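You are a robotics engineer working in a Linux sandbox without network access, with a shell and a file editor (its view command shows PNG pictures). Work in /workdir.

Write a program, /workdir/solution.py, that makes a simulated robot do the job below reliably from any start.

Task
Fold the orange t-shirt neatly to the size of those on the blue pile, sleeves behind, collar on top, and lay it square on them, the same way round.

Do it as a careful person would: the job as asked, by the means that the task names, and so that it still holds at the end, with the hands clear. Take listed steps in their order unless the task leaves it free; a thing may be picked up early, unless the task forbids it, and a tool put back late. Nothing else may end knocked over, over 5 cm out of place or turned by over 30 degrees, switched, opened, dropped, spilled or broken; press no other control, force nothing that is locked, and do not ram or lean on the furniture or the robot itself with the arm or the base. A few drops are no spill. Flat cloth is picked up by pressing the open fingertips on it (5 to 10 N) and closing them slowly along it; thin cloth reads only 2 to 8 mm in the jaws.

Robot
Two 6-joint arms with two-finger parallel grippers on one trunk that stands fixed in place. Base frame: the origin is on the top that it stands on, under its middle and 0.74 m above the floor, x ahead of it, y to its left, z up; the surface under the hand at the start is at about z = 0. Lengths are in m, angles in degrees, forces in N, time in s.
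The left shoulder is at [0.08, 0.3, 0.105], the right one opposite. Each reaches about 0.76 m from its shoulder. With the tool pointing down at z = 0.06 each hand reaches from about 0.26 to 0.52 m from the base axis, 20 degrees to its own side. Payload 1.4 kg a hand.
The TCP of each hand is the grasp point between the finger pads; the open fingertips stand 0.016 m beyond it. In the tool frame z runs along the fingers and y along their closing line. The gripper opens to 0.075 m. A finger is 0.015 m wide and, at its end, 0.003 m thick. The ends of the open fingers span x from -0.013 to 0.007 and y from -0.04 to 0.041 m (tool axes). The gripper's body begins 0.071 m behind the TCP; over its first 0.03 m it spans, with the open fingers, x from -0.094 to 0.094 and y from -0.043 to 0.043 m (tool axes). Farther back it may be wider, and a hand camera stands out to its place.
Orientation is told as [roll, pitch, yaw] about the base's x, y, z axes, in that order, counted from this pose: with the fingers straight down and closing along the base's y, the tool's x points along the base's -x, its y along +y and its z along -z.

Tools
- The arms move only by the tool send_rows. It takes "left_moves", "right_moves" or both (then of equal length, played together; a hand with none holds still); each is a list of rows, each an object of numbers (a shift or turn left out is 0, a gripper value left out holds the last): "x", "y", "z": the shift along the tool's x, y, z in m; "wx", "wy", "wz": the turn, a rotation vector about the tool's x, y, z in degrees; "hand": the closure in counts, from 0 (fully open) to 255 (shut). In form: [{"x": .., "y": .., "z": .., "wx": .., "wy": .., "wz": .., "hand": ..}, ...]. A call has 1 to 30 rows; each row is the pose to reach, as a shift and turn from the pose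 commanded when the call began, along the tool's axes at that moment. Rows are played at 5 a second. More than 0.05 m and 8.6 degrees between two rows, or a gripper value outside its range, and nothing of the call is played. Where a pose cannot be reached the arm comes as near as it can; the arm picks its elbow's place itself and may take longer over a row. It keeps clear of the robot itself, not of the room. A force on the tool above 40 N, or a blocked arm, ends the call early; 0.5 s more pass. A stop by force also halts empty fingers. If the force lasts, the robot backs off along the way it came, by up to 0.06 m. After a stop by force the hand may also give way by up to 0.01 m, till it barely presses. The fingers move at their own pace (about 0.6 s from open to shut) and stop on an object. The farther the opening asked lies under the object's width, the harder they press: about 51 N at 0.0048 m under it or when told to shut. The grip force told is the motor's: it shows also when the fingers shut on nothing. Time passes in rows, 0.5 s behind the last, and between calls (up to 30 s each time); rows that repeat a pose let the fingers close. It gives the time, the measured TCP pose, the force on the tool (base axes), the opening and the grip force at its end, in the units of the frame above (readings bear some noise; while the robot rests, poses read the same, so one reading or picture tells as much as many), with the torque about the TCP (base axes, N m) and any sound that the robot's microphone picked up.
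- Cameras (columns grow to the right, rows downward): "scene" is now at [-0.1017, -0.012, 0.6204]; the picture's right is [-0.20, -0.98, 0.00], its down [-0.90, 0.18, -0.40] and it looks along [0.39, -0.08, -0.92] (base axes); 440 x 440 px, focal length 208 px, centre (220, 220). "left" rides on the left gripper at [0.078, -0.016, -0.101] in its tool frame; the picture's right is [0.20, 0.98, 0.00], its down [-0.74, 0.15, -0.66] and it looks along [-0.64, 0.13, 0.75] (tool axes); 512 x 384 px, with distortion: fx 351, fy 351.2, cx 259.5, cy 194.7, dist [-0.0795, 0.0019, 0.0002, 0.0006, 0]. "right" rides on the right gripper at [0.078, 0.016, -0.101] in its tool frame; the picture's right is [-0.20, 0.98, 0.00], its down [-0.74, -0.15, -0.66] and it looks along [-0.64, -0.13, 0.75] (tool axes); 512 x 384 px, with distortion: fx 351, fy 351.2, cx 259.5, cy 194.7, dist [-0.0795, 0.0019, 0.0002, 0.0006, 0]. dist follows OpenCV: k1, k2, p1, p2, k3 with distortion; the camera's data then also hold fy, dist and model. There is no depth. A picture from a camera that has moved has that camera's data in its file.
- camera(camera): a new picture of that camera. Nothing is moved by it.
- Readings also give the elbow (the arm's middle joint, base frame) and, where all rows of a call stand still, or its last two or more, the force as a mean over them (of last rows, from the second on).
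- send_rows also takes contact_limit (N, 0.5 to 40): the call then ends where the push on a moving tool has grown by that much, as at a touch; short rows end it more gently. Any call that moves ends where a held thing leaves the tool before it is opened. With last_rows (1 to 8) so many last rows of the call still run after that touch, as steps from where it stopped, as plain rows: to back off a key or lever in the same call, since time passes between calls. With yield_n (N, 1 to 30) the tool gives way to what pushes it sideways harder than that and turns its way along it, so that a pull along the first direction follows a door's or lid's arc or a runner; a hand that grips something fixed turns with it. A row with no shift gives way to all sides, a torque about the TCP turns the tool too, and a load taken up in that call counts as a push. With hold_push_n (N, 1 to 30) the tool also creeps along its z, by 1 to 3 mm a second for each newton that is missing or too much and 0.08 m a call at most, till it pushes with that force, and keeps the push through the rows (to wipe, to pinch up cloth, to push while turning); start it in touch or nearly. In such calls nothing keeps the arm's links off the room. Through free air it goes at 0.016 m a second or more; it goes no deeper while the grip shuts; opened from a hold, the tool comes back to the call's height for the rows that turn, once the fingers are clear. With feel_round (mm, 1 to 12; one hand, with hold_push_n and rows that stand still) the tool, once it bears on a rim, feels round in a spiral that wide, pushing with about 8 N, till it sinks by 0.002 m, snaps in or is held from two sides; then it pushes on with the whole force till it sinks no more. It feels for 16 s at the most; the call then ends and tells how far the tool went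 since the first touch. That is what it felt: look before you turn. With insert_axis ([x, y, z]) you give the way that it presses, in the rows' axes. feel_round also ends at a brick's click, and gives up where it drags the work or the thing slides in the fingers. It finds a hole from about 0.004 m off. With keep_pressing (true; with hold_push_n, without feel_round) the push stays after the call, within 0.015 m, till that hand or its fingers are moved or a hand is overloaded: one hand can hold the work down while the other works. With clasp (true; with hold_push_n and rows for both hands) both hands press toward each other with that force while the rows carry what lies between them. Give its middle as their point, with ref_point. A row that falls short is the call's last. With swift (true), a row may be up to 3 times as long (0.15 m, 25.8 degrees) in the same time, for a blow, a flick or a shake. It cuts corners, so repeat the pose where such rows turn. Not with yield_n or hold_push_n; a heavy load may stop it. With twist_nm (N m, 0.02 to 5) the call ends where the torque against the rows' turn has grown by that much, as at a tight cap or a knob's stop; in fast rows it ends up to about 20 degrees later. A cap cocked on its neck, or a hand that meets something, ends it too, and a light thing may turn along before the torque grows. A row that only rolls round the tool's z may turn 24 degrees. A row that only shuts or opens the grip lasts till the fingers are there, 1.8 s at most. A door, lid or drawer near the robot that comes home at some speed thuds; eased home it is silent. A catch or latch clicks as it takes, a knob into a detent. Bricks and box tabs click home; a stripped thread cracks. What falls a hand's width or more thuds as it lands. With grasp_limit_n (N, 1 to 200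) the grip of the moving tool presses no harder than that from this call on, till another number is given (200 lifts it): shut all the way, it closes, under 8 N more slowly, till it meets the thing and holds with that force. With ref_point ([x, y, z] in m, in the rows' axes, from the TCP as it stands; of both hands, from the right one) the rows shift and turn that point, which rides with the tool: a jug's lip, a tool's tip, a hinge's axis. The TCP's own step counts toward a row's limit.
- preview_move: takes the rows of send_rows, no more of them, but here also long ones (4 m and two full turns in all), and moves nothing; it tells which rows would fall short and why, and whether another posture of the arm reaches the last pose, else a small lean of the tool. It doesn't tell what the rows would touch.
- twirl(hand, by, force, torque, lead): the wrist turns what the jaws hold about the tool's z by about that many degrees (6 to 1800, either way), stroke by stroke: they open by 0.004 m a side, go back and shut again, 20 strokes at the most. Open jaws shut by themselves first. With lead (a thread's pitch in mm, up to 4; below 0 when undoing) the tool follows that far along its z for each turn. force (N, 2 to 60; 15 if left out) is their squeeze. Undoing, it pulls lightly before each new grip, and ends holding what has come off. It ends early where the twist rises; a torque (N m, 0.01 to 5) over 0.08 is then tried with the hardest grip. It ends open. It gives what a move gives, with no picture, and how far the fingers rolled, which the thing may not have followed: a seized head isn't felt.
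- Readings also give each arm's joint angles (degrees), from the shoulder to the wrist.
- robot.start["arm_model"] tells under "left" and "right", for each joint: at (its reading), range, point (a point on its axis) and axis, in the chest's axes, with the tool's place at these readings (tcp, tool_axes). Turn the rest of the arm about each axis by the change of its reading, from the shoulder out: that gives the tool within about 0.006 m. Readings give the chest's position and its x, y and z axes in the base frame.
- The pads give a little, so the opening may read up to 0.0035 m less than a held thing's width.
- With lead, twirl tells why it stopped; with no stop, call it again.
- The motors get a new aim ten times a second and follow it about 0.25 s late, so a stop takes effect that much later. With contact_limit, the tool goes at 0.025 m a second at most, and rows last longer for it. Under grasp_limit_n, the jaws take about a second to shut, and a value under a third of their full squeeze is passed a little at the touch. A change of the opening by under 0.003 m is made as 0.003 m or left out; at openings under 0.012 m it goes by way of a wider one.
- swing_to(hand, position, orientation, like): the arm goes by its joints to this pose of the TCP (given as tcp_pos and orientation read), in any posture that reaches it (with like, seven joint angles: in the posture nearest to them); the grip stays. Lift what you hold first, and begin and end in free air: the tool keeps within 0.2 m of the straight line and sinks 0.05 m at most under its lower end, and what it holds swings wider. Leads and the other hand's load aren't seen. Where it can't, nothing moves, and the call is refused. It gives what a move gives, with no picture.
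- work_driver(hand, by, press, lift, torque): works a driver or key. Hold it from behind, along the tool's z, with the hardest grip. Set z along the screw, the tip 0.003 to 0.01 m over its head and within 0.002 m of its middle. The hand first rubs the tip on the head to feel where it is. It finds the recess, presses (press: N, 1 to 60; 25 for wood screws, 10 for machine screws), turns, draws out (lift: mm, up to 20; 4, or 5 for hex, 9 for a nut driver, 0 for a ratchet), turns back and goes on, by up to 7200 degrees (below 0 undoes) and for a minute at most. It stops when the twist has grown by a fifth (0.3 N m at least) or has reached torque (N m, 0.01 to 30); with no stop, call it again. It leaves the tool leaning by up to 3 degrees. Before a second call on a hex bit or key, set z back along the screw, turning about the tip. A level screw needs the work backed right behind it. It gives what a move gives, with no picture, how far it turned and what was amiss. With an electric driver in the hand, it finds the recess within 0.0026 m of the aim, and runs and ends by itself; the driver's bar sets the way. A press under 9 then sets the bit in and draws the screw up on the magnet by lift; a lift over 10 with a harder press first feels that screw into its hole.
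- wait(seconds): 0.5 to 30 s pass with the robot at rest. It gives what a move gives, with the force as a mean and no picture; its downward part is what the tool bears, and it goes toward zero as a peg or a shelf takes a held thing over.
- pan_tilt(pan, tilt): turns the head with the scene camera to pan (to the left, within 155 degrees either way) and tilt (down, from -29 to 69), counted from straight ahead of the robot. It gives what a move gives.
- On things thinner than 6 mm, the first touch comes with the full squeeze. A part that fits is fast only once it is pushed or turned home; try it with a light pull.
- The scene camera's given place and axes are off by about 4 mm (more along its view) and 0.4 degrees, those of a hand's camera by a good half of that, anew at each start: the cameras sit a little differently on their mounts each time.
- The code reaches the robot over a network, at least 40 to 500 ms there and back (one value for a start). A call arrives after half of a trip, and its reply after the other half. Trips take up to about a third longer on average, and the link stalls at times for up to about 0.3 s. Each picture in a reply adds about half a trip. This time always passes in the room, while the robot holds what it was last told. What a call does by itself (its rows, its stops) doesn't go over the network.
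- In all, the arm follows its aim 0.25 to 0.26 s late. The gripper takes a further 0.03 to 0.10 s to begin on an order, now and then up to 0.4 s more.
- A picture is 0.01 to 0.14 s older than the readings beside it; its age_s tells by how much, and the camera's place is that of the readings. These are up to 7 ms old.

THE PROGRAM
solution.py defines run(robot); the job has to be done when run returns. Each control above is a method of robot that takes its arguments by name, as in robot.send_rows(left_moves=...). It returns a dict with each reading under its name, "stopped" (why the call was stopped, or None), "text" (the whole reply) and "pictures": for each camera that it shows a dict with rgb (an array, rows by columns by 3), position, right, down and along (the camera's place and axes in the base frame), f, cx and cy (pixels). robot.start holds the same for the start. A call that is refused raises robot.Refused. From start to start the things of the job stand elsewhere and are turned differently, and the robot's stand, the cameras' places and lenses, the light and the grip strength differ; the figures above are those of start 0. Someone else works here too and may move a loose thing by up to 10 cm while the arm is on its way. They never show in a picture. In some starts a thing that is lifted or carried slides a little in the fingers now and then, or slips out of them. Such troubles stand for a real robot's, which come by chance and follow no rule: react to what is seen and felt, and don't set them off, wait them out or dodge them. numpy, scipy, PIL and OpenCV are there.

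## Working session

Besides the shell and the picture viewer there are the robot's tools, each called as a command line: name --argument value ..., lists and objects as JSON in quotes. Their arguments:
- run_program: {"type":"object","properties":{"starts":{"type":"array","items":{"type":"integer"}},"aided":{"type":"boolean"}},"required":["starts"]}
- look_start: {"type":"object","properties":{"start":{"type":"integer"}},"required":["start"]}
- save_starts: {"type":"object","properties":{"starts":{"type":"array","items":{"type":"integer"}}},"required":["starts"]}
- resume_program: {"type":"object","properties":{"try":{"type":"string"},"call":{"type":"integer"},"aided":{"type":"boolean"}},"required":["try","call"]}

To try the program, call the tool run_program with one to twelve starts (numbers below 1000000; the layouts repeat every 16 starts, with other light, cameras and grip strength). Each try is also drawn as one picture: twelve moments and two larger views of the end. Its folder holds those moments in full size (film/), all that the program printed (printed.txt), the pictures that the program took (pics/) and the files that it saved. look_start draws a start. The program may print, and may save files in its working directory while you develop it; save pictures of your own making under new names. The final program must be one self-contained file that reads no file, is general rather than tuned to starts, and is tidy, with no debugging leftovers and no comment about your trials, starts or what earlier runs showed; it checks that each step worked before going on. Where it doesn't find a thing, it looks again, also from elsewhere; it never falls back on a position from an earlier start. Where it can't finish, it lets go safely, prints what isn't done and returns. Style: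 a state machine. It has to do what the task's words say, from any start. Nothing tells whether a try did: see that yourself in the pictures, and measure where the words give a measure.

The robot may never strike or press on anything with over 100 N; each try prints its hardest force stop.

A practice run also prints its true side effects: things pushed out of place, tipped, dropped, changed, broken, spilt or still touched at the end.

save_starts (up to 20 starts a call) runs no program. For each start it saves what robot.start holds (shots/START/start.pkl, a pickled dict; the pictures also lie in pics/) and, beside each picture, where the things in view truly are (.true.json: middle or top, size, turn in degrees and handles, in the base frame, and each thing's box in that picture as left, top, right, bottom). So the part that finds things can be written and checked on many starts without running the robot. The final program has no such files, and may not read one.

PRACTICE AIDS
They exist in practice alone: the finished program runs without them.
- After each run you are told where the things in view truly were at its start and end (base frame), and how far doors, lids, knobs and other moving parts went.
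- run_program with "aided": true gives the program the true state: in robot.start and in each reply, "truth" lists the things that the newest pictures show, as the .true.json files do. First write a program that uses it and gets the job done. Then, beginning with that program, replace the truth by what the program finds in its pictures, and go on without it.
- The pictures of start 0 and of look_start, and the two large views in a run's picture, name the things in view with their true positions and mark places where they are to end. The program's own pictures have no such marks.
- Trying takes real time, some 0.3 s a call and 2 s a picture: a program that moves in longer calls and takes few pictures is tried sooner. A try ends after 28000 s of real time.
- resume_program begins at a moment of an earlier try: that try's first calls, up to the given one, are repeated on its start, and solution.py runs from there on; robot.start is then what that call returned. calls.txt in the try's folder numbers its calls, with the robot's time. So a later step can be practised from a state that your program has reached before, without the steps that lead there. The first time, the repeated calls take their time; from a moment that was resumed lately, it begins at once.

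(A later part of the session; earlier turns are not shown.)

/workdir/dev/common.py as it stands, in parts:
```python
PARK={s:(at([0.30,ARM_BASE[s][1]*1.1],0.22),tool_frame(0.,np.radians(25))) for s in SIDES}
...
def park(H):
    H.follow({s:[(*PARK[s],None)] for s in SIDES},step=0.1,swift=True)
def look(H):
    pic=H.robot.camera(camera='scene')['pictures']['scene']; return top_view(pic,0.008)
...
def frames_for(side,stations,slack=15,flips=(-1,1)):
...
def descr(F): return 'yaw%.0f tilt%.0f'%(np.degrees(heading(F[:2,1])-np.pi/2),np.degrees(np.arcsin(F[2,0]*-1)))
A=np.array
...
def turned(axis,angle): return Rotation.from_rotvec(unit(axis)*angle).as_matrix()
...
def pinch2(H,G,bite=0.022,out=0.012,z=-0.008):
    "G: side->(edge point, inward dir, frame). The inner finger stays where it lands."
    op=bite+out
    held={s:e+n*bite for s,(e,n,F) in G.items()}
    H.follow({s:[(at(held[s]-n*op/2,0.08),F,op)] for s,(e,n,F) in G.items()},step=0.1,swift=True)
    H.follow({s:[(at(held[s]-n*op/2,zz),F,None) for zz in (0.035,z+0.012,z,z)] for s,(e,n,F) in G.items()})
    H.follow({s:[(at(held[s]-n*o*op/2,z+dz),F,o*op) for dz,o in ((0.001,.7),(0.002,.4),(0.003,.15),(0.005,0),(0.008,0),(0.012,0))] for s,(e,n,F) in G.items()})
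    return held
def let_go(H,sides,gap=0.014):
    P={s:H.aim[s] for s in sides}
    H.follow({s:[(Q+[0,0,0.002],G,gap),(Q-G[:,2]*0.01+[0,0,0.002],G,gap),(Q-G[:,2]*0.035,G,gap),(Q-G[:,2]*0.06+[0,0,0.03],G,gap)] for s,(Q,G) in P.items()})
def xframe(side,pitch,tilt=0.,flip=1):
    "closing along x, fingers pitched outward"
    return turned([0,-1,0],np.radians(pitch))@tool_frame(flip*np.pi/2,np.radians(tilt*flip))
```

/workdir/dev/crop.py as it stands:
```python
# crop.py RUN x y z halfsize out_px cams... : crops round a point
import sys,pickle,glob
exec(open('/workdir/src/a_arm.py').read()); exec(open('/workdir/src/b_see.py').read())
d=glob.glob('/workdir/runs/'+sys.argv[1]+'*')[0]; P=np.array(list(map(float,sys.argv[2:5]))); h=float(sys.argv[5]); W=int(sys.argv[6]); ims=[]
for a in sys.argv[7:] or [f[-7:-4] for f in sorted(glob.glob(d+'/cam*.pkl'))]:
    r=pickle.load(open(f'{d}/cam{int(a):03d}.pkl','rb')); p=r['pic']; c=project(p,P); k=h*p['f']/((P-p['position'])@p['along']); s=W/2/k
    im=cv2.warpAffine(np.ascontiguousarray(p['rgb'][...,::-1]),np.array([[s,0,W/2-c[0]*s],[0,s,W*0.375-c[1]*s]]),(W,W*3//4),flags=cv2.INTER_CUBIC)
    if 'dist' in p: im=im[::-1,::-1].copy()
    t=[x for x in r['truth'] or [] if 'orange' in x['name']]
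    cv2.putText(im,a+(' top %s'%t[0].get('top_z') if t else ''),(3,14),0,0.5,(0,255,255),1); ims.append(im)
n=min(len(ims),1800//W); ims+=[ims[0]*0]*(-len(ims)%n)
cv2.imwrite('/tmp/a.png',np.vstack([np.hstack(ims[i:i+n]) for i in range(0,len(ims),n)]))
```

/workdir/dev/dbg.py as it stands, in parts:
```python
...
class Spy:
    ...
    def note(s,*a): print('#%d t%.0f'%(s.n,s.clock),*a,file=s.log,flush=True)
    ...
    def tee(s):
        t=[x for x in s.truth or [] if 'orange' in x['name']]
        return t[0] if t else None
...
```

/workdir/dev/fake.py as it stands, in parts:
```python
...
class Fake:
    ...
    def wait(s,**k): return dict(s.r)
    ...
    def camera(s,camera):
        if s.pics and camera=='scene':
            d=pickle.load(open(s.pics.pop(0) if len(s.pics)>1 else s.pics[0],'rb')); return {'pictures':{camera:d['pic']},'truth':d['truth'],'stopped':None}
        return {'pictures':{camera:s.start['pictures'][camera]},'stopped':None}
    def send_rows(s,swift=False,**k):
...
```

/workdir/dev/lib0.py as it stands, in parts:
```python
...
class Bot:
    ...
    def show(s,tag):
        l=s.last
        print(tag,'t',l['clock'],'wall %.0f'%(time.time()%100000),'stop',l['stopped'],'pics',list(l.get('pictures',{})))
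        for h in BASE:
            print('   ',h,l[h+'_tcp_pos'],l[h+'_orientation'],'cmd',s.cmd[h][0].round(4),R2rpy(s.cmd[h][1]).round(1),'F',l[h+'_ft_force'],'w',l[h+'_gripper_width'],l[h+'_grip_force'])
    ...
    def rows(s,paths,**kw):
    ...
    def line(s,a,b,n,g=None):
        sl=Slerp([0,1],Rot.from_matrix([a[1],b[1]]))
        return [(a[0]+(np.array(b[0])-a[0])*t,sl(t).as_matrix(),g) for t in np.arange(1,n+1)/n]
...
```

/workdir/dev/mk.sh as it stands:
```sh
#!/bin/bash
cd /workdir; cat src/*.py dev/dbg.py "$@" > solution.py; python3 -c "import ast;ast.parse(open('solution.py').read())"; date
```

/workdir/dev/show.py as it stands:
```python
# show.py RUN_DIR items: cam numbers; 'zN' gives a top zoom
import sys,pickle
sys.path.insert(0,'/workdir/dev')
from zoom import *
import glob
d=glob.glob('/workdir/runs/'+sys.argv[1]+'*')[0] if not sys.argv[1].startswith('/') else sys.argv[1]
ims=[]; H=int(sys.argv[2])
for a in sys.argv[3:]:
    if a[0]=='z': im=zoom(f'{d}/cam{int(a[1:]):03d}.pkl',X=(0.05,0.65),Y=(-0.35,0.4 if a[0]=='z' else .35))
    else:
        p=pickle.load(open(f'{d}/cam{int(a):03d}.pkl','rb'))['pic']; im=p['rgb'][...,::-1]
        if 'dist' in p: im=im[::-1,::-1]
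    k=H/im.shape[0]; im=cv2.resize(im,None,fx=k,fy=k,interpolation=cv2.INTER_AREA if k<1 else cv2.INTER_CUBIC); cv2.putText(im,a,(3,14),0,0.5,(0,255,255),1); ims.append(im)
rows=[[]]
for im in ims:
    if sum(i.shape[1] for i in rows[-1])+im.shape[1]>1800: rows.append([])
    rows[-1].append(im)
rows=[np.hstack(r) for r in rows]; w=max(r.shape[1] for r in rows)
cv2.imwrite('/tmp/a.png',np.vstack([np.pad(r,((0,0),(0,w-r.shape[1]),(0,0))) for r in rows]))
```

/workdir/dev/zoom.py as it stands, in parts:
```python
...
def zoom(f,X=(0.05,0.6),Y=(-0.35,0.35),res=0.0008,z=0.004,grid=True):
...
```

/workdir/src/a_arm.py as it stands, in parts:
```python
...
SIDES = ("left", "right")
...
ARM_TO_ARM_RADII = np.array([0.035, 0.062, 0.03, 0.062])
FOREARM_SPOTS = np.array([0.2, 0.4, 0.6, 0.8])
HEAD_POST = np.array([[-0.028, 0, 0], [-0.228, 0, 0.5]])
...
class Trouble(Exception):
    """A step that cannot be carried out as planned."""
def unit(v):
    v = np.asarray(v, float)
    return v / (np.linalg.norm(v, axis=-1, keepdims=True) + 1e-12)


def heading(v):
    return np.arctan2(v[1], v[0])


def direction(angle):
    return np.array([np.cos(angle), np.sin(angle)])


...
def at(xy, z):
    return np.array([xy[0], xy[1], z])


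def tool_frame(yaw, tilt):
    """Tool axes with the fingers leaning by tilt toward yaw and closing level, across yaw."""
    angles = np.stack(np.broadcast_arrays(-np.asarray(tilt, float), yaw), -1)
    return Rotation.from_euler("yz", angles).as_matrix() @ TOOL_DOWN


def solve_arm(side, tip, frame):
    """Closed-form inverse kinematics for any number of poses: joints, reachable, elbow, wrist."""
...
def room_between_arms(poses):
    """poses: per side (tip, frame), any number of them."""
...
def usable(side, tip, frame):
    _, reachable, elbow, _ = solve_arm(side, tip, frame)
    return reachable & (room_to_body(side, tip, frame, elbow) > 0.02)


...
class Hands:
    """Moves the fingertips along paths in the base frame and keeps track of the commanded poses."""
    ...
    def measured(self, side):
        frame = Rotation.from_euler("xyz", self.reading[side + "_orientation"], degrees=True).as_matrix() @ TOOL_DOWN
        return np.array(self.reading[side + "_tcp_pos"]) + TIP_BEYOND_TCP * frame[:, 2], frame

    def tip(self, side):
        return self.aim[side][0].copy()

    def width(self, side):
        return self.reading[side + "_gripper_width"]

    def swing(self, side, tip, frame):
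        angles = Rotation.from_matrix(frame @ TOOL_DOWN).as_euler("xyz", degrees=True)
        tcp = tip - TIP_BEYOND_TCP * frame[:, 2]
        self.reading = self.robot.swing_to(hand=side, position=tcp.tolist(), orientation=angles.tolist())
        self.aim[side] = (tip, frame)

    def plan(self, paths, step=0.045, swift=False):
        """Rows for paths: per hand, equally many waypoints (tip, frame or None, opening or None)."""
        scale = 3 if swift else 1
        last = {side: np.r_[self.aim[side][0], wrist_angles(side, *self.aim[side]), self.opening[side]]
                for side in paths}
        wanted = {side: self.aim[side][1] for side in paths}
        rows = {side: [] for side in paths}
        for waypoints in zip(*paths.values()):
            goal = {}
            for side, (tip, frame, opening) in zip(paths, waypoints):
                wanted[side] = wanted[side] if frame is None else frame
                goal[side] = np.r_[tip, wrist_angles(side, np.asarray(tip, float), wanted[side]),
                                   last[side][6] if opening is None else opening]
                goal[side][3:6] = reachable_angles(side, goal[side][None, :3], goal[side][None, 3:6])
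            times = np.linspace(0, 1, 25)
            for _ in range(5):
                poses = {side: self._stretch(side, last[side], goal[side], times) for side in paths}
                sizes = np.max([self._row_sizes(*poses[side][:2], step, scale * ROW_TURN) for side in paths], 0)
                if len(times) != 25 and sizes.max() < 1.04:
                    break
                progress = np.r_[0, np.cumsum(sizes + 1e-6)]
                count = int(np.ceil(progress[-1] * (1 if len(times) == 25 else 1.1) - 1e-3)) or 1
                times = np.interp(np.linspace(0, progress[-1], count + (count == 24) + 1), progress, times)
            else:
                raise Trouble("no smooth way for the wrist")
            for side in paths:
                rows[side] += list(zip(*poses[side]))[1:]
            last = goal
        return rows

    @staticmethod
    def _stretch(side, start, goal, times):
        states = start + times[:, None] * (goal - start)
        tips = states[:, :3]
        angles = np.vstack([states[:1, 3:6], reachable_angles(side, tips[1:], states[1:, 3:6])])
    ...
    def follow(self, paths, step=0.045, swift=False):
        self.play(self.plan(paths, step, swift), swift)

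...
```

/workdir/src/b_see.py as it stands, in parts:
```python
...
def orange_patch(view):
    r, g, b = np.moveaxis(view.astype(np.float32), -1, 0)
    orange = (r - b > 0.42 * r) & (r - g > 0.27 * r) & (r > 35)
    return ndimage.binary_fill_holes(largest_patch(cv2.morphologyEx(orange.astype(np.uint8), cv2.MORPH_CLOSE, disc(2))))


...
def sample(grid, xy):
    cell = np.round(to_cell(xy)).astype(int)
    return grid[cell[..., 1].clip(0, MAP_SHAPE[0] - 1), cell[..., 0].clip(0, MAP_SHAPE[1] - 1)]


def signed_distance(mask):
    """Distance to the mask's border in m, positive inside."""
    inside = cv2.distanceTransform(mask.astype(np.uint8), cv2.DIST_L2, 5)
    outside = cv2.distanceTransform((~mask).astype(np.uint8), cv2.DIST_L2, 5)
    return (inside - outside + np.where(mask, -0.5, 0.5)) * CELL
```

View /tmp/a.png

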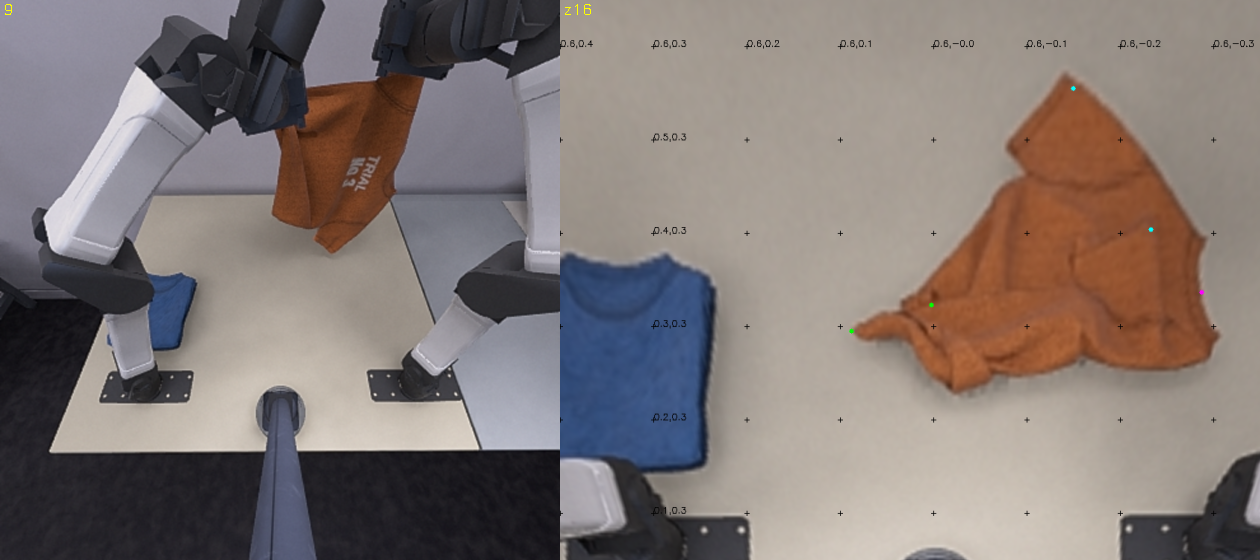

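```bash
cd /workdir && sed -n 40,50p runs/005_start11/log.txt | cut -c1-200 | sed 's/F\[[^]]*\]//g'; tail -n 6 runs/005_start11/log.txt | cut -c1-200| sed 's/F\[[^]]*\]//g'; cat >> dev/common.py <<'E'
def resync_here(robot):
    robot=Spy(robot)
    robot.start=robot.wait(seconds=0.5)
    H=Hands(robot)
    for s in SIDES:
        H.swing(s,*H.measured(s)); H.opening[s]=0. if robot.start[s+'_grip_force']>5 else H.width(s)
    return robot,H
FL={'left':-1,'right':1}
def side_lay(H,sleeve,yc,xf,fold=True,x0=0.57,D=0.285,FL=FL,shake=True):
    robot=H.robot
    Y={'left':yc+D/2,'right':yc-D/2}; L={s:0.125 if s==sleeve else 0.042 for s in SIDES}
    def pose(s,x,z,ang,pitch):
        a=np.radians(ang); return (A([x+L[s]*np.cos(a),Y[s],z+L[s]*np.sin(a)]),xframe(s,pitch,0,FL[s]),None)
    H.follow({s:[(at(H.tip(s),0.1),None,None),pose(s,0.42,0.39,90,60)] for s in SIDES})
    if shake: H.follow({s:[pose(s,0.42,z,90,60) for z in (0.3,0.39,0.3,0.39,0.39,0.39)] for s in SIDES},step=0.14,swift=True)
    robot.camera(camera='scene')
    H.follow({s:[pose(s,x0,0.35,90,70),pose(s,x0-0.02,0.31,95,65),pose(s,xf+0.1,0.1,115,20),pose(s,xf,0.025,115,5)] for s in SIDES})
    H.follow({s:[pose(s,xf+0.004,0.008,90,0),pose(s,xf+0.008,0.008,50,-10),pose(s,xf+0.008,0.01,20,-20),pose(s,xf+0.008,0.012,2,-30)] for s in SIDES},step=0.03)
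    let_go(H,SIDES)
    park(H); return look(H)
def true_sides(robot):
    c=A(robot.tee()['own_corners'])[:,:2]
    return sorted([(c[0],c[3]),(c[1],c[2])],key=lambda p:p[0][0]+p[1][0])
def grab_side(H,hem,slv,view,inward):
    "snap the points to the silhouette and pinch"
    m=orange_patch(view); sd=signed_distance(m); along=unit(hem-slv); G={}
    pts={'hem':hem-along*0.012,'slv':slv+along*0.005}
    hands=dict(zip(SIDES,sorted(pts,key=lambda k:-pts[k][1])))
    for s,k in hands.items():
        n=inward if k=='hem' else unit(inward+0.3*along)
        ts=np.arange(-0.04,0.05,0.001); line=pts[k]+ts[:,None]*n; ins=sample(m,line); e=line[ins.argmax()]
        fr=frames_for(s,[(e+n*0.01,heading(n))],slack=15,flips=(FL[s]*(1 if inward[0]>0 else -1),)); H.robot.note(s,k,e,fr[0],descr(fr[1][0]))
        G[s]=(e,n,fr[1][0])
    return pinch2(H,G),[s for s in SIDES if hands[s]=='slv'][0]
E
cat > dev/exp6.py <<'E'
def run(robot):
    robot,H=resync_here(robot)
    try:
        let_go(H,['left'],0.03)
        n=direction(np.radians(120)); e=A([0.422,-0.15])
        fr=frames_for('left',[(e,heading(n))],slack=30,flips=(-1,)); robot.note(fr[0],descr(fr[1][0]))
        pinch2(H,{'left':(e,n,fr[1][0])})
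        v=side_lay(H,'left',-0.2,0.21,x0=0.55)
    except Exception as e:
        robot.note('EXC',traceback.format_exc()); print('EXC',e)
E
dev/mk.sh dev/common.py dev/exp6.py; python3 dev/fake.py 11; cut -c1-190 /tmp/fk_start11/log.txt | sed 's/F\[[^]]*\]//g' | tail -14
```

```text
#39 t66 D 0.48329115747212403
  40 send_rows t66.7 w540 L [0.235, 0.0648, 0.1128]  w0.0038 g13 R [0.5188, -0.3302, 0.1102]  w0.0029 g50 n=2
  41 send_rows t69.9 w568 L [0.4064, 0.243, 0.4049]  w0.0038 g14 R [0.4073, -0.2445, 0.4038]  w0.0029 g50 n=12
  42 send_rows t72.3 w588 L [0.4044, 0.2473, 0.4248]  w0.0038 g14 R [0.4097, -0.2462, 0.4301]  w0.0029 g51 n=6
  43 camera t72.3 w590 scene oc [[0.427, -0.238, 0.402], [0.401, -0.029, 0.221], [0.404, 0.247, 0.403], [0.411, -0.092, 0.113]] neck [0.427, 0.139, 0.222] open 0.13 top 0.437
  44 send_rows t75.6 w618 L [0.1907, 0.2382, 0.0667]  w0.0038 g13 R [0.1897, -0.2372, 0.0676]  w0.0029 g51 n=13
  45 send_rows t77.7 w632 L [0.189, 0.2409, 0.1449]  w0.0504 g0 R [0.1886, -0.2398, 0.1453]  w0.0496 g0 n=5
  46 send_rows t78.8 w633 L [0.292, 0.3325, 0.2353]  w0.0504 g0 R [0.2931, -0.3352, 0.2316]  w0.0496 g0 n=2
  47 camera t78.8 w633 scene oc [[0.145, -0.26, 0.004], [0.314, -0.052, 0.001], [0.166, 0.263, 0.003], [0.422, -0.13, 0.001]] neck [0.376, 0.115, 0.002] open 0.7 top 0.025
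  42 send_rows t72.3 w588 L [0.4044, 0.2473, 0.4248]  w0.0038 g14 R [0.4097, -0.2462, 0.4301]  w0.0029 g51 n=6
  43 camera t72.3 w590 scene oc [[0.427, -0.238, 0.402], [0.401, -0.029, 0.221], [0.404, 0.247, 0.403], [0.411, -0.092, 0.113]] neck [0.427, 0.139, 0.222] open 0.13 top 0.437
  44 send_rows t75.6 w618 L [0.1907, 0.2382, 0.0667]  w0.0038 g13 R [0.1897, -0.2372, 0.0676]  w0.0029 g51 n=13
  45 send_rows t77.7 w632 L [0.189, 0.2409, 0.1449]  w0.0504 g0 R [0.1886, -0.2398, 0.1453]  w0.0496 g0 n=5
  46 send_rows t78.8 w633 L [0.292, 0.3325, 0.2353]  w0.0504 g0 R [0.2931, -0.3352, 0.2316]  w0.0496 g0 n=2
  47 camera t78.8 w633 scene oc [[0.145, -0.26, 0.004], [0.314, -0.052, 0.001], [0.166, 0.263, 0.003], [0.422, -0.13, 0.001]] neck [0.376, 0.115, 0.002] open 0.7 top 0.025
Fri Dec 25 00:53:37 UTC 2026
11 clock 25
  3 swing_to t0.0 w0 R [0.3999, -0.2963, 0.1195]  w0.0750 g0
  4 send_rows t1.7 w0 L [0.39579, 0.29693, 0.19295]  w0.0300 g50 n=5 | 
#4 t2 1.3386346974979175 yaw0 tilt45
  5 send_rows t3.4 w0 L [0.40819, -0.14567, 0.09131]  w0.0340 g50 n=5 | 
  6 send_rows t4.9 w0 L [0.40819, -0.14567, 0.00331]  w0.0340 g50 n=4 | 
  7 send_rows t6.8 w0 L [0.39969, -0.13095, 0.01531]  w0.0030 g50 n=6 | 
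  8 send_rows t10.9 w0 L [0.40443, -0.0541, 0.51359]  w0.0030 g50 R [0.40614, -0.3425, 0.44]  w0.0750 g50 n=17 | 
  9 send_rows t13.6 w0 L [0.40443, -0.0541, 0.51359]  w0.0030 g50 R [0.40614, -0.3425, 0.44]  w0.0750 g50 n=10 | 
  10 camera t13.6 w0 scene
  11 send_rows t18.5 w0 L [0.15556, -0.05641, 0.15416]  w0.0030 g50 R [0.19392, -0.34246, 0.07898]  w0.0750 g50 n=21 | 
  12 send_rows t21.4 w0 L [0.34765, -0.05398, 0.03123]  w0.0030 g50 R [0.26797, -0.3425, 0.02732]  w0.0750 g50 n=11 | 
  13 send_rows t23.1 w0 L [0.36332, -0.03878, 0.11692]  w0.0140 g50 R [0.29384, -0.34252, 0.11095]  w0.0140 g50 n=5 | 
  14 send_rows t24.8 w0 L [0.29324, 0.33001, 0.2345]  w0.0140 g50 R [0.29323, -0.33, 0.2345]  w0.0140 g50 n=5 | 
  15 camera t24.8 w0 scene
```

```bash
cd /workdir && sed -i "s/v=side_lay(H,'left',-0.2,0.21,x0=0.55)/v=side_lay(H,'left',-0.19,0.21,x0=0.55,FL={'left':1,'right':0.3})/" dev/exp6.py && dev/mk.sh dev/common.py dev/exp6.py; python3 dev/fake.py 11
```

```text
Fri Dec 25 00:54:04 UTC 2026
11 clock 23
```

resume_program --try "005_start11" --call 44 --aided true

```text
start 11: the program ran to its end; ended at 82 s after 5 calls; force stops 0; side effects: trial tee is still touched; picture: runs/015_start11/film.png
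truly, at the start (base frame, m): orange t-shirt middle [0.16, 0.06, 0.028], its own corners (two of the hem, then the upper outer ends) [[0.184, 0.121, 0.002], [0.094, 0.101, 0.002], [0.064, 0.074, 0.001], [0.246, 0.096, 0.001]], the middle of its top edge [0.13, -0.037, 0.002], 21% lying open; folded blue t-shirt middle [0.587, 0.073, 0.031], turned 165.0 degrees; folded blue t-shirt middle [0.587, 0.064, 0.01], turned 162.0 degrees
truly, at the end (base frame, m): orange t-shirt middle [0.251, -0.024, 0.008], its own corners (two of the hem, then the upper outer ends) [[0.188, -0.245, 0.047], [0.314, -0.064, 0.001], [0.145, 0.233, 0.002], [0.422, -0.131, 0.001]], the middle of its top edge [0.366, 0.106, 0.002], 68% lying open; folded blue t-shirt middle [0.587, 0.073, 0.031], turned 165.0 degrees; folded blue t-shirt middle [0.587, 0.064, 0.01], turned 162.0 degrees
EXC a move ended early: stopped in row 5 (right hand): the arm was blocked; the commanded pose is now the measured one
```

```bash
cd /workdir && cat > dev/last.sh <<'E'
#!/bin/bash
# last.sh height items... : log digest and pictures of the newest run ('all' = every picture)
cd /workdir; d=$(ls -d runs/* | tail -1); echo $d $(tail -n 1 $d/calls.txt | cut -c1-30)
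grep -E "^#|STOP|REFUSED|\| [a-z]|Trouble" $d/log.txt | sed 's/F\[[^]]*\]//g' | cut -c1-260
grep -E "g[1-9]" $d/log.txt | sed -E 's/^ *([0-9]+) .* t[0-9.]+ w[0-9]+/\1/; s/F?\[[^]]*\]//g; s/ +/ /g' | tr '\n' ';' | cut -c1-700; echo
h=$1; shift; f=$(ls $d/cam*.pkl | sed 's/.*cam0*\([0-9]*\).pkl/\1/'); items=""
for n in $f; do if grep -q "^  $((n-1)) send_rows.*L \[0.29.*R \[0.29" $d/log.txt; then items="$items z$n"; else items="$items $n"; fi; done
python3 dev/show.py $(pwd)/$d $h ${@:-$items}
E
chmod +x dev/last.sh; dev/last.sh 500
```

```text
runs/015_start11 49 82.0 s send_rows
#4 t80 1.3386346974979175 yaw0 tilt45
  5 send_rows t82.0 w21 L [0.3931, -0.118, 0.0938]  w0.0332 g0 n=5 STOP stopped in row 5 (right hand): the arm was blocked; the commanded pose is now the measured one | left hand out of reach, approached as far as the arm can: row 5 (row 5: the arm would meet 
#5 t82 EXC Traceback (most recent call last):
    raise Trouble(f"a move ended early: {self.reading['stopped'] or 'out of reach'}")
<run_path>.Trouble: a move ended early: stopped in row 5 (right hand): the arm was blocked; the commanded pose is now the measured one
2 L w0.0038 g13;3 R w0.0029 g51;
ls: cannot access 'runs/015_start11/cam*.pkl': No such file or directory
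Traceback (most recent call last):
  File "/workdir/dev/show.py", line 18, in <module>
    rows=[np.hstack(r) for r in rows]; w=max(r.shape[1] for r in rows)
          ~~~~~~~~~^^^
ValueError: need at least one array to concatenate
```

View /tmp/a.png

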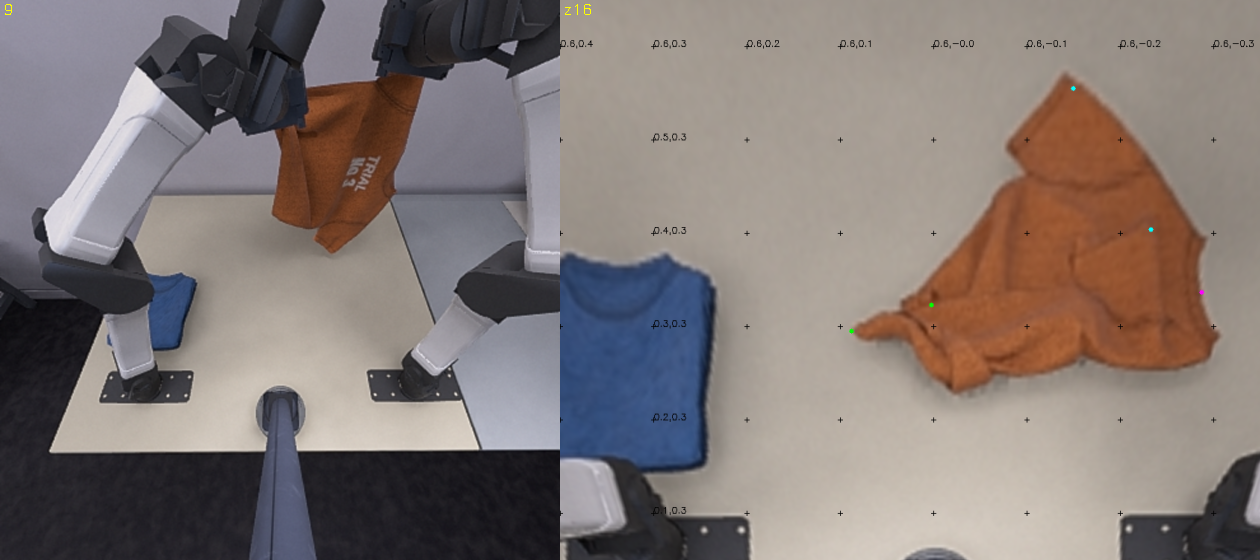

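```bash
cd /workdir && grep -a "STOP" runs/015_start11/log.txt | cut -c1-600; sed -n 1,4p runs/015_start11/log.txt | cut -c1-200; python3 - <<'E'
exec(open('/workdir/src/a_arm.py').read())
A=np.array; r=np.radians
print('015',room_between_arms({'left':(A([0.42,-0.146,0.08]),tool_frame(0.,r(45))),'right':(A([0.19,-0.237,0.052]),tool_frame(0.3,0.))}))
print('015 at stop',room_between_arms({'left':(A([0.405,-0.118,0.083]),tool_frame(0.,r(45))),'right':(A([0.19,-0.237,0.052]),tool_frame(0.3,0.))}))
print('014',room_between_arms({'right':(A([0.442,0.095,0.0]),tool_frame(r(-5),r(35))),'left':(A([0.2,0.22,0.0]),tool_frame(r(-120),0.))}))
print('011',room_between_arms({'left':(A([0.575,0.087,0.1]),tool_frame(r(2),r(30))),'right':(A([0.315,0.09,0.1]),tool_frame(r(7),0.))}))
print('011 stop',room_between_arms({'left':(A([0.56,0.1,0.107]),tool_frame(r(2),r(30))),'right':(A([0.308,0.058,0.105]),tool_frame(r(7),0.))}))
for s,t,F in (('left',A([0.42,-0.146,0.08]),tool_frame(0.,r(45))),('right',A([0.19,-0.237,0.052]),tool_frame(0.3,0.))):
    j,ok,e,w=solve_arm(s,t,F); print(s,np.degrees(j).round(),e.round(2),w.round(2))
E
```

```text
  5 send_rows t82.0 w21 L [0.3931, -0.118, 0.0938] F[-0.5, 2.7, -0.3] w0.0332 g0 n=5 STOP stopped in row 5 (right hand): the arm was blocked; the commanded pose is now the measured one | left hand out of reach, approached as far as the arm can: row 5 (row 5: the arm would meet the other arm; short by 0.03 m and 5.0 degrees) | the left forearm leant on something, up to 11 N | stops so far: 1 | stopped in row 5 (right hand): the arm was blocked; the commanded pose is now the measured one
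  1 wait t76.7 w3
  2 swing_to t77.5 w6 L [0.1893, 0.2362, 0.0664] F[-2.0, 0.9, -2.2] w0.0038 g13
  3 swing_to t78.2 w9 R [0.1904, -0.2353, 0.0665] F[-0.9, -0.2, -0.2] w0.0029 g51
  4 send_rows t80.1 w15 L [0.1891, 0.2394, 0.1556] F[-0.4, -0.9, -4.7] w0.0302 g0 n=6
015 -0.004473388507353057
015 at stop 0.0063677571362937835
014 0.06270765139494489
011 -0.051888802660791856
011 stop -0.013102586061570942
left [-60.  55.  37.  61.  38. -50.] [0.18 0.1  0.26] [ 0.32 -0.15  0.24]
right [ 24. -17. 132.  65.   0.   7.] [ 0.01 -0.32  0.36] [ 0.23 -0.22  0.23]
```

View /workdir/runs/015_start11/film/11_082s.png

```text
The path /workdir/runs/015_start11/film/11_082s.png does not exist. Please provide a valid path.
```

```bash
cd /workdir && python3 - <<'E'
s=open('src/a_arm.py').read()
s=s.replace("""            last = goal
        return rows
""","""            last = goal
        both = {side: tuple(np.array([row[k] for row in rows[side]]) for k in (0, 1)) if side in rows else self.aim[side]
                for side in SIDES}
        if room_between_arms(both).min() < min(ARM_ROOM, room_between_arms(self.aim) - 0.002):
            raise Trouble("the arms would come too near each other")
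        return rows
""")
s=s.replace("""FOREARM_SPOTS =""","""ARM_ROOM = 0.018                            # kept free between the arms
FOREARM_SPOTS =""",1)
open('src/a_arm.py','w').write(s)
E
cat > dev/exp6.py <<'E'
def run(robot):
    robot,H=resync_here(robot)
    try:
        let_go(H,['right'],0.03)
        n=direction(np.radians(-110)); e=A([0.443,0.1])
        fr=frames_for('right',[(e,heading(n))],slack=20,flips=(1,)); robot.note(fr[0],descr(fr[1][0]))
        pinch2(H,{'right':(e,n,fr[1][0])})
        v=side_lay(H,'right',-0.02,0.21,x0=0.57,FL={'left':-0.3,'right':-1})
    except Exception as e:
        robot.note('EXC',traceback.format_exc()); print('EXC',e)
E
dev/mk.sh dev/common.py dev/exp6.py; python3 dev/fake.py 4
```

```text
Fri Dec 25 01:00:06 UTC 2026
EXC the right hand cannot reach [ 0.157 -0.162  0.138]
4 clock 12
```

resume_program --try "005_start4" --call 44 --aided true

```text
start 4: the program ran to its end; ended at 102 s after 10 calls; force stops 0; side effects: trial tee is still touched; picture: runs/016_start4/film.png
truly, at the start (base frame, m): orange t-shirt middle [0.183, -0.14, 0.028], its own corners (two of the hem, then the upper outer ends) [[0.125, -0.11, 0.002], [0.136, -0.202, 0.002], [0.161, -0.234, 0.001], [0.156, -0.051, 0.001]], the middle of its top edge [0.277, -0.18, 0.002], 20% lying open; folded blue t-shirt middle [0.247, 0.321, 0.031], turned -88.0 degrees; folded blue t-shirt middle [0.257, 0.325, 0.01], turned -91.0 degrees
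truly, at the end (base frame, m): orange t-shirt middle [0.418, -0.038, 0.302], its own corners (two of the hem, then the upper outer ends) [[0.393, 0.125, 0.425], [0.409, 0.053, 0.235], [0.419, -0.077, 0.041], [0.423, -0.172, 0.497]], the middle of its top edge [0.426, -0.194, 0.263], 13% lying open
EXC the right hand cannot reach [ 0.157 -0.162  0.138]
```

```bash
cd /workdir && rm -f /tmp/a.png; dev/last.sh 450
```

```text
runs/016_start4 54 102.0 s camera
#4 t90 0.9060809861499128 yaw-5 tilt35
#10 t102 EXC Traceback (most recent call last):
    raise Trouble(f"the {side} hand cannot reach {tips[bad][good.any(1).argmin()].round(3)}")
<run_path>.Trouble: the right hand cannot reach [ 0.157 -0.162  0.138]
2 L w0.0029 g60;3 R w0.0036 g22;7 R w0.0029 g60 n=6;8 L w0.0029 g60 R w0.0026 g60 n=15;9 L w0.0029 g60 R w0.0026 g60 n=6;
```

View /tmp/a.png

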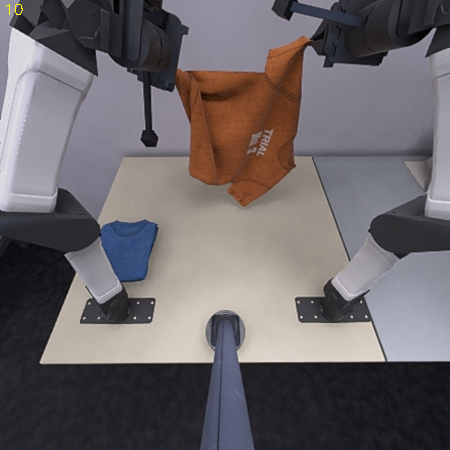

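```bash
cd /workdir && python3 dev/crop.py 016 0.41 0.0 0.3 0.27 800 10; cp /tmp/a.png /tmp/c.png;  python3 dev/crop.py 006 0.42 -0.06 0.25 0.27 800 11; python3 -c "
import cv2,numpy as np
cv2.imwrite('/tmp/a.png',np.hstack([cv2.imread('/tmp/c.png'),cv2.imread('/tmp/a.png')]))"; grep -h "camera.*scene" runs/006_start4/log.txt runs/007_start11/log.txt runs/010_start4/log.txt runs/014*/log.txt | cut -c1-200
```

```text
  11 camera t104.9 w44 scene oc [[0.344, 0.094, 0.084], [0.399, -0.135, 0.036], [0.375, -0.24, 0.306], [0.423, 0.135, 0.372]] neck [0.412, -0.086, 0.47] open 0.13 top 0.487
  13 camera t110.6 w70 scene oc [[0.51, 0.14, 0.002], [0.446, -0.132, 0.001], [0.249, -0.228, 0.001], [0.178, 0.158, 0.015]] neck [0.215, -0.089, 0.021] open 0.8 top 0.047
  16 camera t114.1 w83 scene oc [[0.51, 0.14, 0.002], [0.446, -0.132, 0.001], [0.249, -0.227, 0.001], [0.17, 0.155, 0.013]] neck [0.18, -0.091, 0.023] open 0.84 top 0.033
  11 camera t92.9 w43 scene oc [[0.417, -0.149, 0.066], [0.44, 0.143, 0.071], [0.4, 0.202, 0.341], [0.427, -0.191, 0.354]] neck [0.4, 0.013, 0.482] open 0.12 top 0.498
  13 camera t97.9 w59 scene oc [[0.464, -0.152, 0.006], [0.456, 0.135, 0.001], [0.159, 0.239, 0.002], [0.191, -0.2, 0.001]] neck [0.185, 0.012, 0.039] open 0.78 top 0.059
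  16 camera t100.9 w67 scene oc [[0.465, -0.152, 0.006], [0.456, 0.135, 0.001], [0.163, 0.243, 0.003], [0.192, -0.201, 0.001]] neck [0.089, 0.007, 0.002] open 0.89 top 0.029
  9 camera t128.6 w39 scene oc [[0.32, 0.094, 0.471], [0.354, -0.166, 0.43], [0.341, -0.216, 0.169], [0.333, 0.093, 0.15]] neck [0.304, -0.083, 0.106] open 0.14 top 0.504
  11 camera t132.9 w58 scene oc [[0.572, 0.101, 0.006], [0.547, -0.173, 0.001], [0.344, -0.225, 0.001], [0.303, 0.061, 0.001]] neck [0.223, -0.1, 0.002] open 0.83 top 0.031
  14 camera t137.6 w71 scene oc [[0.597, 0.101, 0.002], [0.531, -0.166, 0.002], [0.344, -0.225, 0.001], [0.303, 0.061, 0.001]] neck [0.223, -0.1, 0.002] open 0.85 top 0.024
  9 camera t104.0 w67 scene oc [[0.402, 0.038, 0.418], [0.412, -0.019, 0.251], [0.42, -0.16, 0.048], [0.424, -0.204, 0.502]] neck [0.468, -0.264, 0.272] open 0.13 top 0.507
  11 camera t108.6 w89 scene oc [[0.193, 0.038, 0.06], [0.321, -0.003, 0.022], [0.555, -0.15, 0.008], [0.19, -0.208, 0.133]] neck [0.338, -0.288, 0.002] open 0.57 top 0.157
  13 camera t112.0 w105 scene oc [[0.265, 0.042, 0.02], [0.314, 0.0, 0.021], [0.555, -0.15, 0.008], [0.367, -0.207, 0.016]] neck [0.338, -0.289, 0.002] open 0.48 top 0.048
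  16 camera t116.0 w116 scene oc [[0.295, 0.088, 0.003], [0.323, 0.002, 0.023], [0.555, -0.15, 0.008], [0.404, -0.233, 0.008]] neck [0.337, -0.288, 0.002] open 0.49 top 0.052
```

View /tmp/a.png

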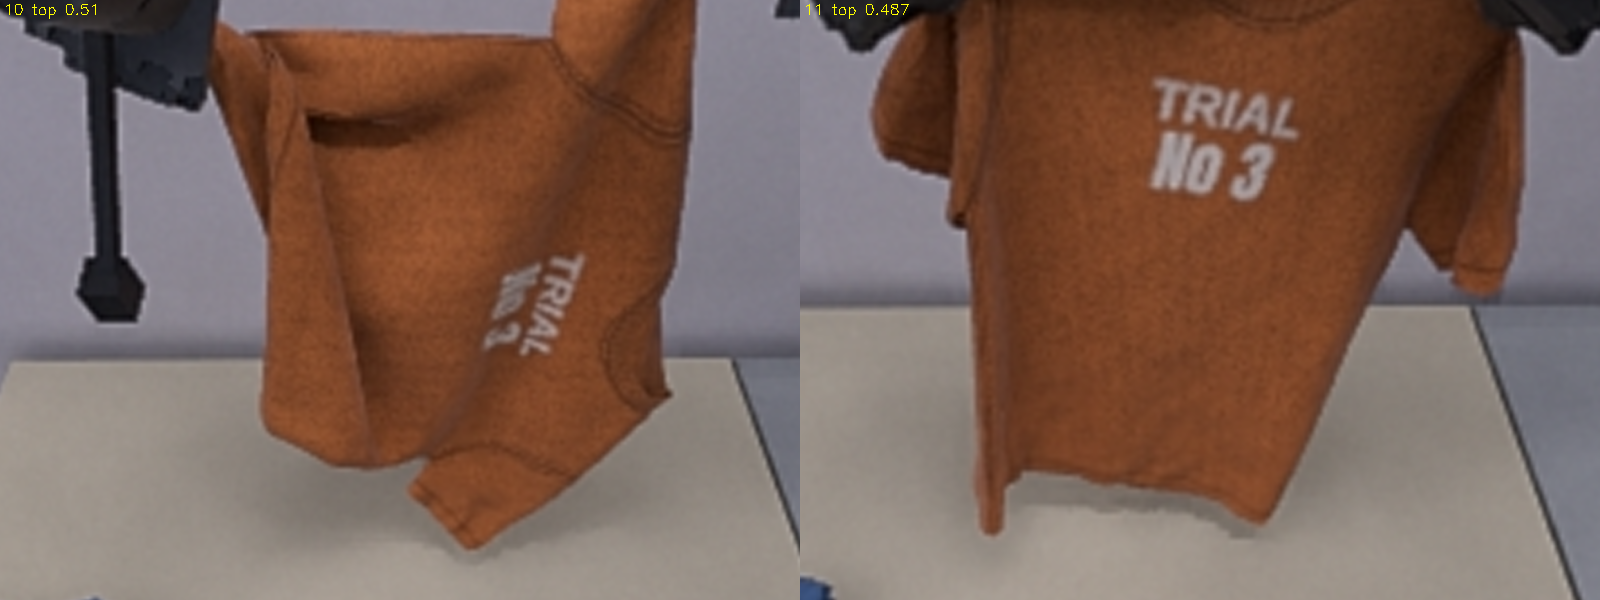

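```bash
cd /workdir && cat >> dev/common.py <<'E'
def grasp_options(side,xy,close,slack=20,flips=(-1,1),z=0.0):
    dev,flip,tilt=(g.ravel() for g in np.meshgrid(np.radians(np.arange(-slack,slack+1,10)),flips,np.radians(np.arange(-40,61,10)),indexing='ij'))
    F=tool_frame(close+dev+flip*np.pi/2,tilt); ok=usable(side,at(xy,z),F)&usable(side,at(xy,z+0.04),F)
    j=solve_arm(side,at(xy,z),F)[0]
    cost=np.abs(tilt)+np.abs(dev)+0.03*j[:,5]**4
    return F[ok],cost[ok]
def choose2(H,T,slack=20,flips={}):
    "T: side->(xy,close); a hand not in T stays"
    O={s:grasp_options(s,*T[s],slack,flips.get(s,(-1,1))) if s in T else (H.aim[s][1][None],np.zeros(1)) for s in SIDES}
    tips={s:at(T[s][0],0.03) if s in T else H.tip(s) for s in SIDES}
    nl,nr=len(O['left'][1]),len(O['right'][1])
    if not nl*nr: raise Trouble('no grasp')
    i,j=(g.ravel() for g in np.meshgrid(range(nl),range(nr)))
    room=room_between_arms({'left':(np.tile(tips['left'],(len(i),1)),O['left'][0][i]),'right':(np.tile(tips['right'],(len(i),1)),O['right'][0][j])})
    c=O['left'][1][i]+O['right'][1][j]+60*np.maximum(0,0.04-room); k=c.argmin()
    R={'left':O['left'][0][i[k]],'right':O['right'][0][j[k]]}; H.robot.note('choose',{s:descr(R[s]) for s in T},'room %.3f'%room[k])
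    return {s:R[s] for s in T}
E
cat > dev/exp6.py <<'E'
def run(robot):
    robot,H=resync_here(robot)
    try:
        D=0.483; sg={'left':1,'right':-1}; yc=0.1
        H.follow({s:[(A([0.44,yc+sg[s]*D/2,0.3]),None,None),(A([0.23,yc+sg[s]*D/2,0.06]),tool_frame(-sg[s]*0.3,0.),None),(A([0.2,yc+sg[s]*D/2,0.02]),None,None)] for s in SIDES})
        let_go(H,['left'],0.03)
        H.follow({'right':[(A([0.19,-0.19,0.04]),tool_frame(0.6,0.1),None)],'left':[(*PARK['left'],None)]})
        look(H); c=A(robot.tee()['own_corners'])[3,:2]
        n=direction(np.radians(110)); e=c-n*0.02
        F=choose2(H,{'left':(e,heading(n))},30,{'left':(-1,)})
        pinch2(H,{'left':(e,n,F['left'])})
        v=side_lay(H,'left',-0.2,0.22,x0=0.55,FL={'left':1,'right':0.6})
    except Exception as e:
        robot.note('EXC',traceback.format_exc()); print('EXC',e)
E
dev/mk.sh dev/common.py dev/exp6.py
```

```text
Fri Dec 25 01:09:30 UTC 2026
```

resume_program --try "005_start11" --call 43 --aided true

```text
start 11: the program ran to its end; ended at 103 s after 18 calls; force stops 0; side effects: none; picture: runs/017_start11/film.png
truly, at the start (base frame, m): orange t-shirt middle [0.16, 0.06, 0.028], its own corners (two of the hem, then the upper outer ends) [[0.184, 0.121, 0.002], [0.094, 0.101, 0.002], [0.064, 0.074, 0.001], [0.246, 0.096, 0.001]], the middle of its top edge [0.13, -0.037, 0.002], 21% lying open; folded blue t-shirt middle [0.587, 0.073, 0.031], turned 165.0 degrees; folded blue t-shirt middle [0.587, 0.064, 0.01], turned 162.0 degrees
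truly, at the end (base frame, m): orange t-shirt middle [0.328, -0.173, 0.01], its own corners (two of the hem, then the upper outer ends) [[0.298, -0.367, 0.006], [0.418, -0.379, 0.002], [0.489, -0.11, 0.001], [0.355, -0.067, 0.018]], the middle of its top edge [0.342, -0.083, 0.011], 54% lying open; folded blue t-shirt middle [0.587, 0.073, 0.031], turned 165.0 degrees
```

```bash
cd /workdir && rm -f /tmp/a.png; dev/last.sh 450
```

```text
runs/017_start11 61 103.1 s camera
#7 t82 choose {'left': 'yaw-10 tilt30'} room 0.041
2 L w0.0038 g13;3 R w0.0029 g50;4 L w0.0038 g13 R w0.0029 g51 n=15;6 L w0.0296 g0 R w0.0029 g50 n=4;10 L w0.0023 g55 n=6;11 L w0.0023 g55 R w0.0029 g50 n=18;12 L w0.0023 g55 R w0.0029 g50 n=6;14 L w0.0023 g54 R w0.0027 g50 n=18;15 L w0.0023 g56 R w0.0027 g50 n=11;
```

View /tmp/a.png

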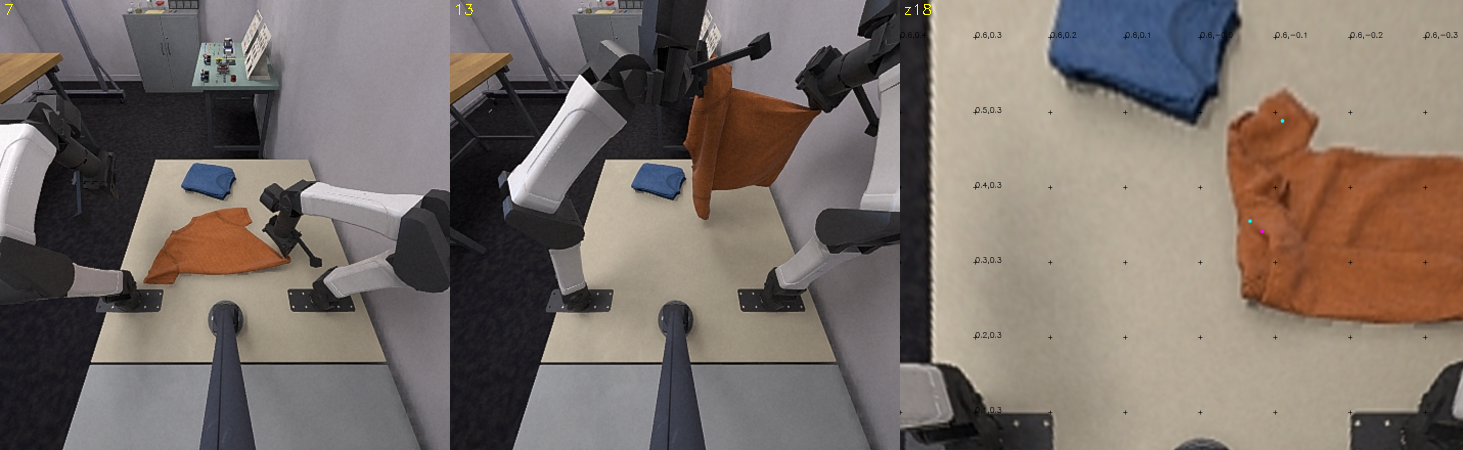

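```bash
cd /workdir && python3 - <<'E'
s=open('dev/zoom.py').read()
s=open('dev/show.py').read()
s=s.replace("X=(0.05,0.65),Y=(-0.35,0.4 if a[0]=='z' else .35))","X=(0.07,0.62),Y=(-0.45,0.42))")
open('dev/show.py','w').write(s)
E
python3 dev/show.py 017 500 z7; grep "camera" runs/017*/log.txt | cut -c1-200
cat >> dev/common.py <<'E'
def rail(H,Y,frames,pts,**k):
    "both hands along the same x,z track; pts: (x,z,pitch)"
    H.follow({s:[(A([x,Y[s],z])+frames[s][1],turned([0,-1,0],np.radians(p))@frames[s][0],None) for x,z,p in pts] for s in SIDES},**k)
E
```

```text
  7 camera t81.6 w29 scene oc [[0.193, -0.203, 0.036], [0.277, -0.017, 0.002], [0.124, 0.271, 0.007], [0.416, -0.07, 0.001]] neck [0.342, 0.161, 0.002] open 0.65 top 0.059
  13 camera t92.7 w77 scene oc [[0.428, -0.34, 0.409], [0.431, -0.346, 0.129], [0.345, -0.112, 0.039], [0.423, -0.07, 0.502]] neck [0.439, -0.05, 0.255] open 0.14 top 0.513
  18 camera t103.0 w120 scene oc [[0.298, -0.367, 0.006], [0.418, -0.379, 0.002], [0.489, -0.11, 0.001], [0.355, -0.067, 0.018]] neck [0.342, -0.083, 0.011] open 0.54 top 0.053
```

View /tmp/a.png

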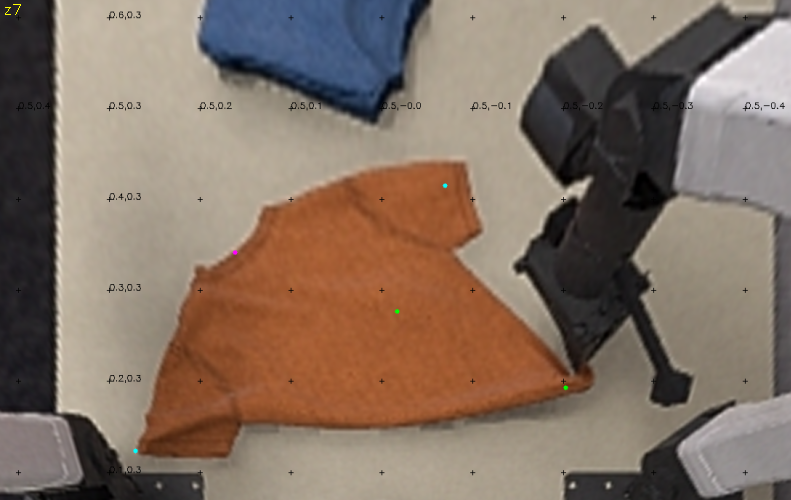

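```bash
cd /workdir && cat > dev/exp6.py <<'E'
def run(robot):
    robot,H=resync_here(robot)
    try:
        n=direction(np.radians(215)); e=A([0.411,0.072])
        F=choose2(H,{'left':(e,heading(n))},10)
        pinch2(H,{'left':(e,n,F['left'])},bite=0.018)
        yaw=heading(F['left'][:2,1])-np.pi/2+np.radians(45); robot.note(np.degrees(yaw))
        Y={'left':0.0,'right':-0.36}; fr={'left':(tool_frame(yaw,0.),A([0,0,0])),'right':(tool_frame(0.9,0.),A([-0.0,0,0.03]))}
        H.follow({s:[(at(H.tip(s),0.1),None,None)] for s in SIDES})
        rail(H,Y,fr,[(0.42,0.41,60)])
        rail(H,Y,fr,[(0.42,z,60) for z in (0.31,0.41,0.31,0.41,0.41)],step=0.14,swift=True)
        robot.camera(camera='scene')
        rail(H,Y,fr,[(0.56,0.37,65),(0.54,0.33,60),(0.28,0.08,10),(0.2,0.02,0),(0.19,0.005,-10)])
        let_go(H,SIDES,0.02)
        park(H); look(H)
    except Exception as e:
        robot.note('EXC',traceback.format_exc()); print('EXC',e)
E
dev/mk.sh dev/common.py dev/exp6.py
```

```text
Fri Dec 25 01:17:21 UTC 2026
```

resume_program --try "017_start11" --call 50 --aided true

```text
start 11: the program ran to its end; ended at 103 s after 14 calls; force stops 0; side effects: none; picture: runs/018_start11/film.png
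truly, at the start (base frame, m): orange t-shirt middle [0.16, 0.06, 0.028], its own corners (two of the hem, then the upper outer ends) [[0.184, 0.121, 0.002], [0.094, 0.101, 0.002], [0.064, 0.074, 0.001], [0.246, 0.096, 0.001]], the middle of its top edge [0.13, -0.037, 0.002], 21% lying open; folded blue t-shirt middle [0.587, 0.073, 0.031], turned 165.0 degrees; folded blue t-shirt middle [0.587, 0.064, 0.01], turned 162.0 degrees
truly, at the end (base frame, m): orange t-shirt middle [0.359, -0.368, 0.019], its own corners (two of the hem, then the upper outer ends) [[0.203, -0.351, 0.027], [0.439, -0.418, 0.035], [0.227, -0.424, 0.005], [0.478, -0.357, 0.019]], the middle of its top edge [0.383, -0.292, 0.003], 28% lying open; folded blue t-shirt middle [0.587, 0.073, 0.031], turned 165.0 degrees
```

```bash
cd /workdir && rm -f /tmp/a.png; dev/last.sh 450
```

```text
runs/018_start11 64 102.8 s camera
#3 t84 choose {'left': 'yaw-55 tilt-0'} room 0.169
#6 t89 -9.99999999999999
3 R w0.0029 g50;7 L w0.0000 g43 R w0.0029 g50 n=3;8 L w0.0000 g42 R w0.0029 g50 n=11;9 L w0.0000 g42 R w0.0029 g50 n=5;11 L w0.0000 g42 R w0.0027 g50 n=19;
```

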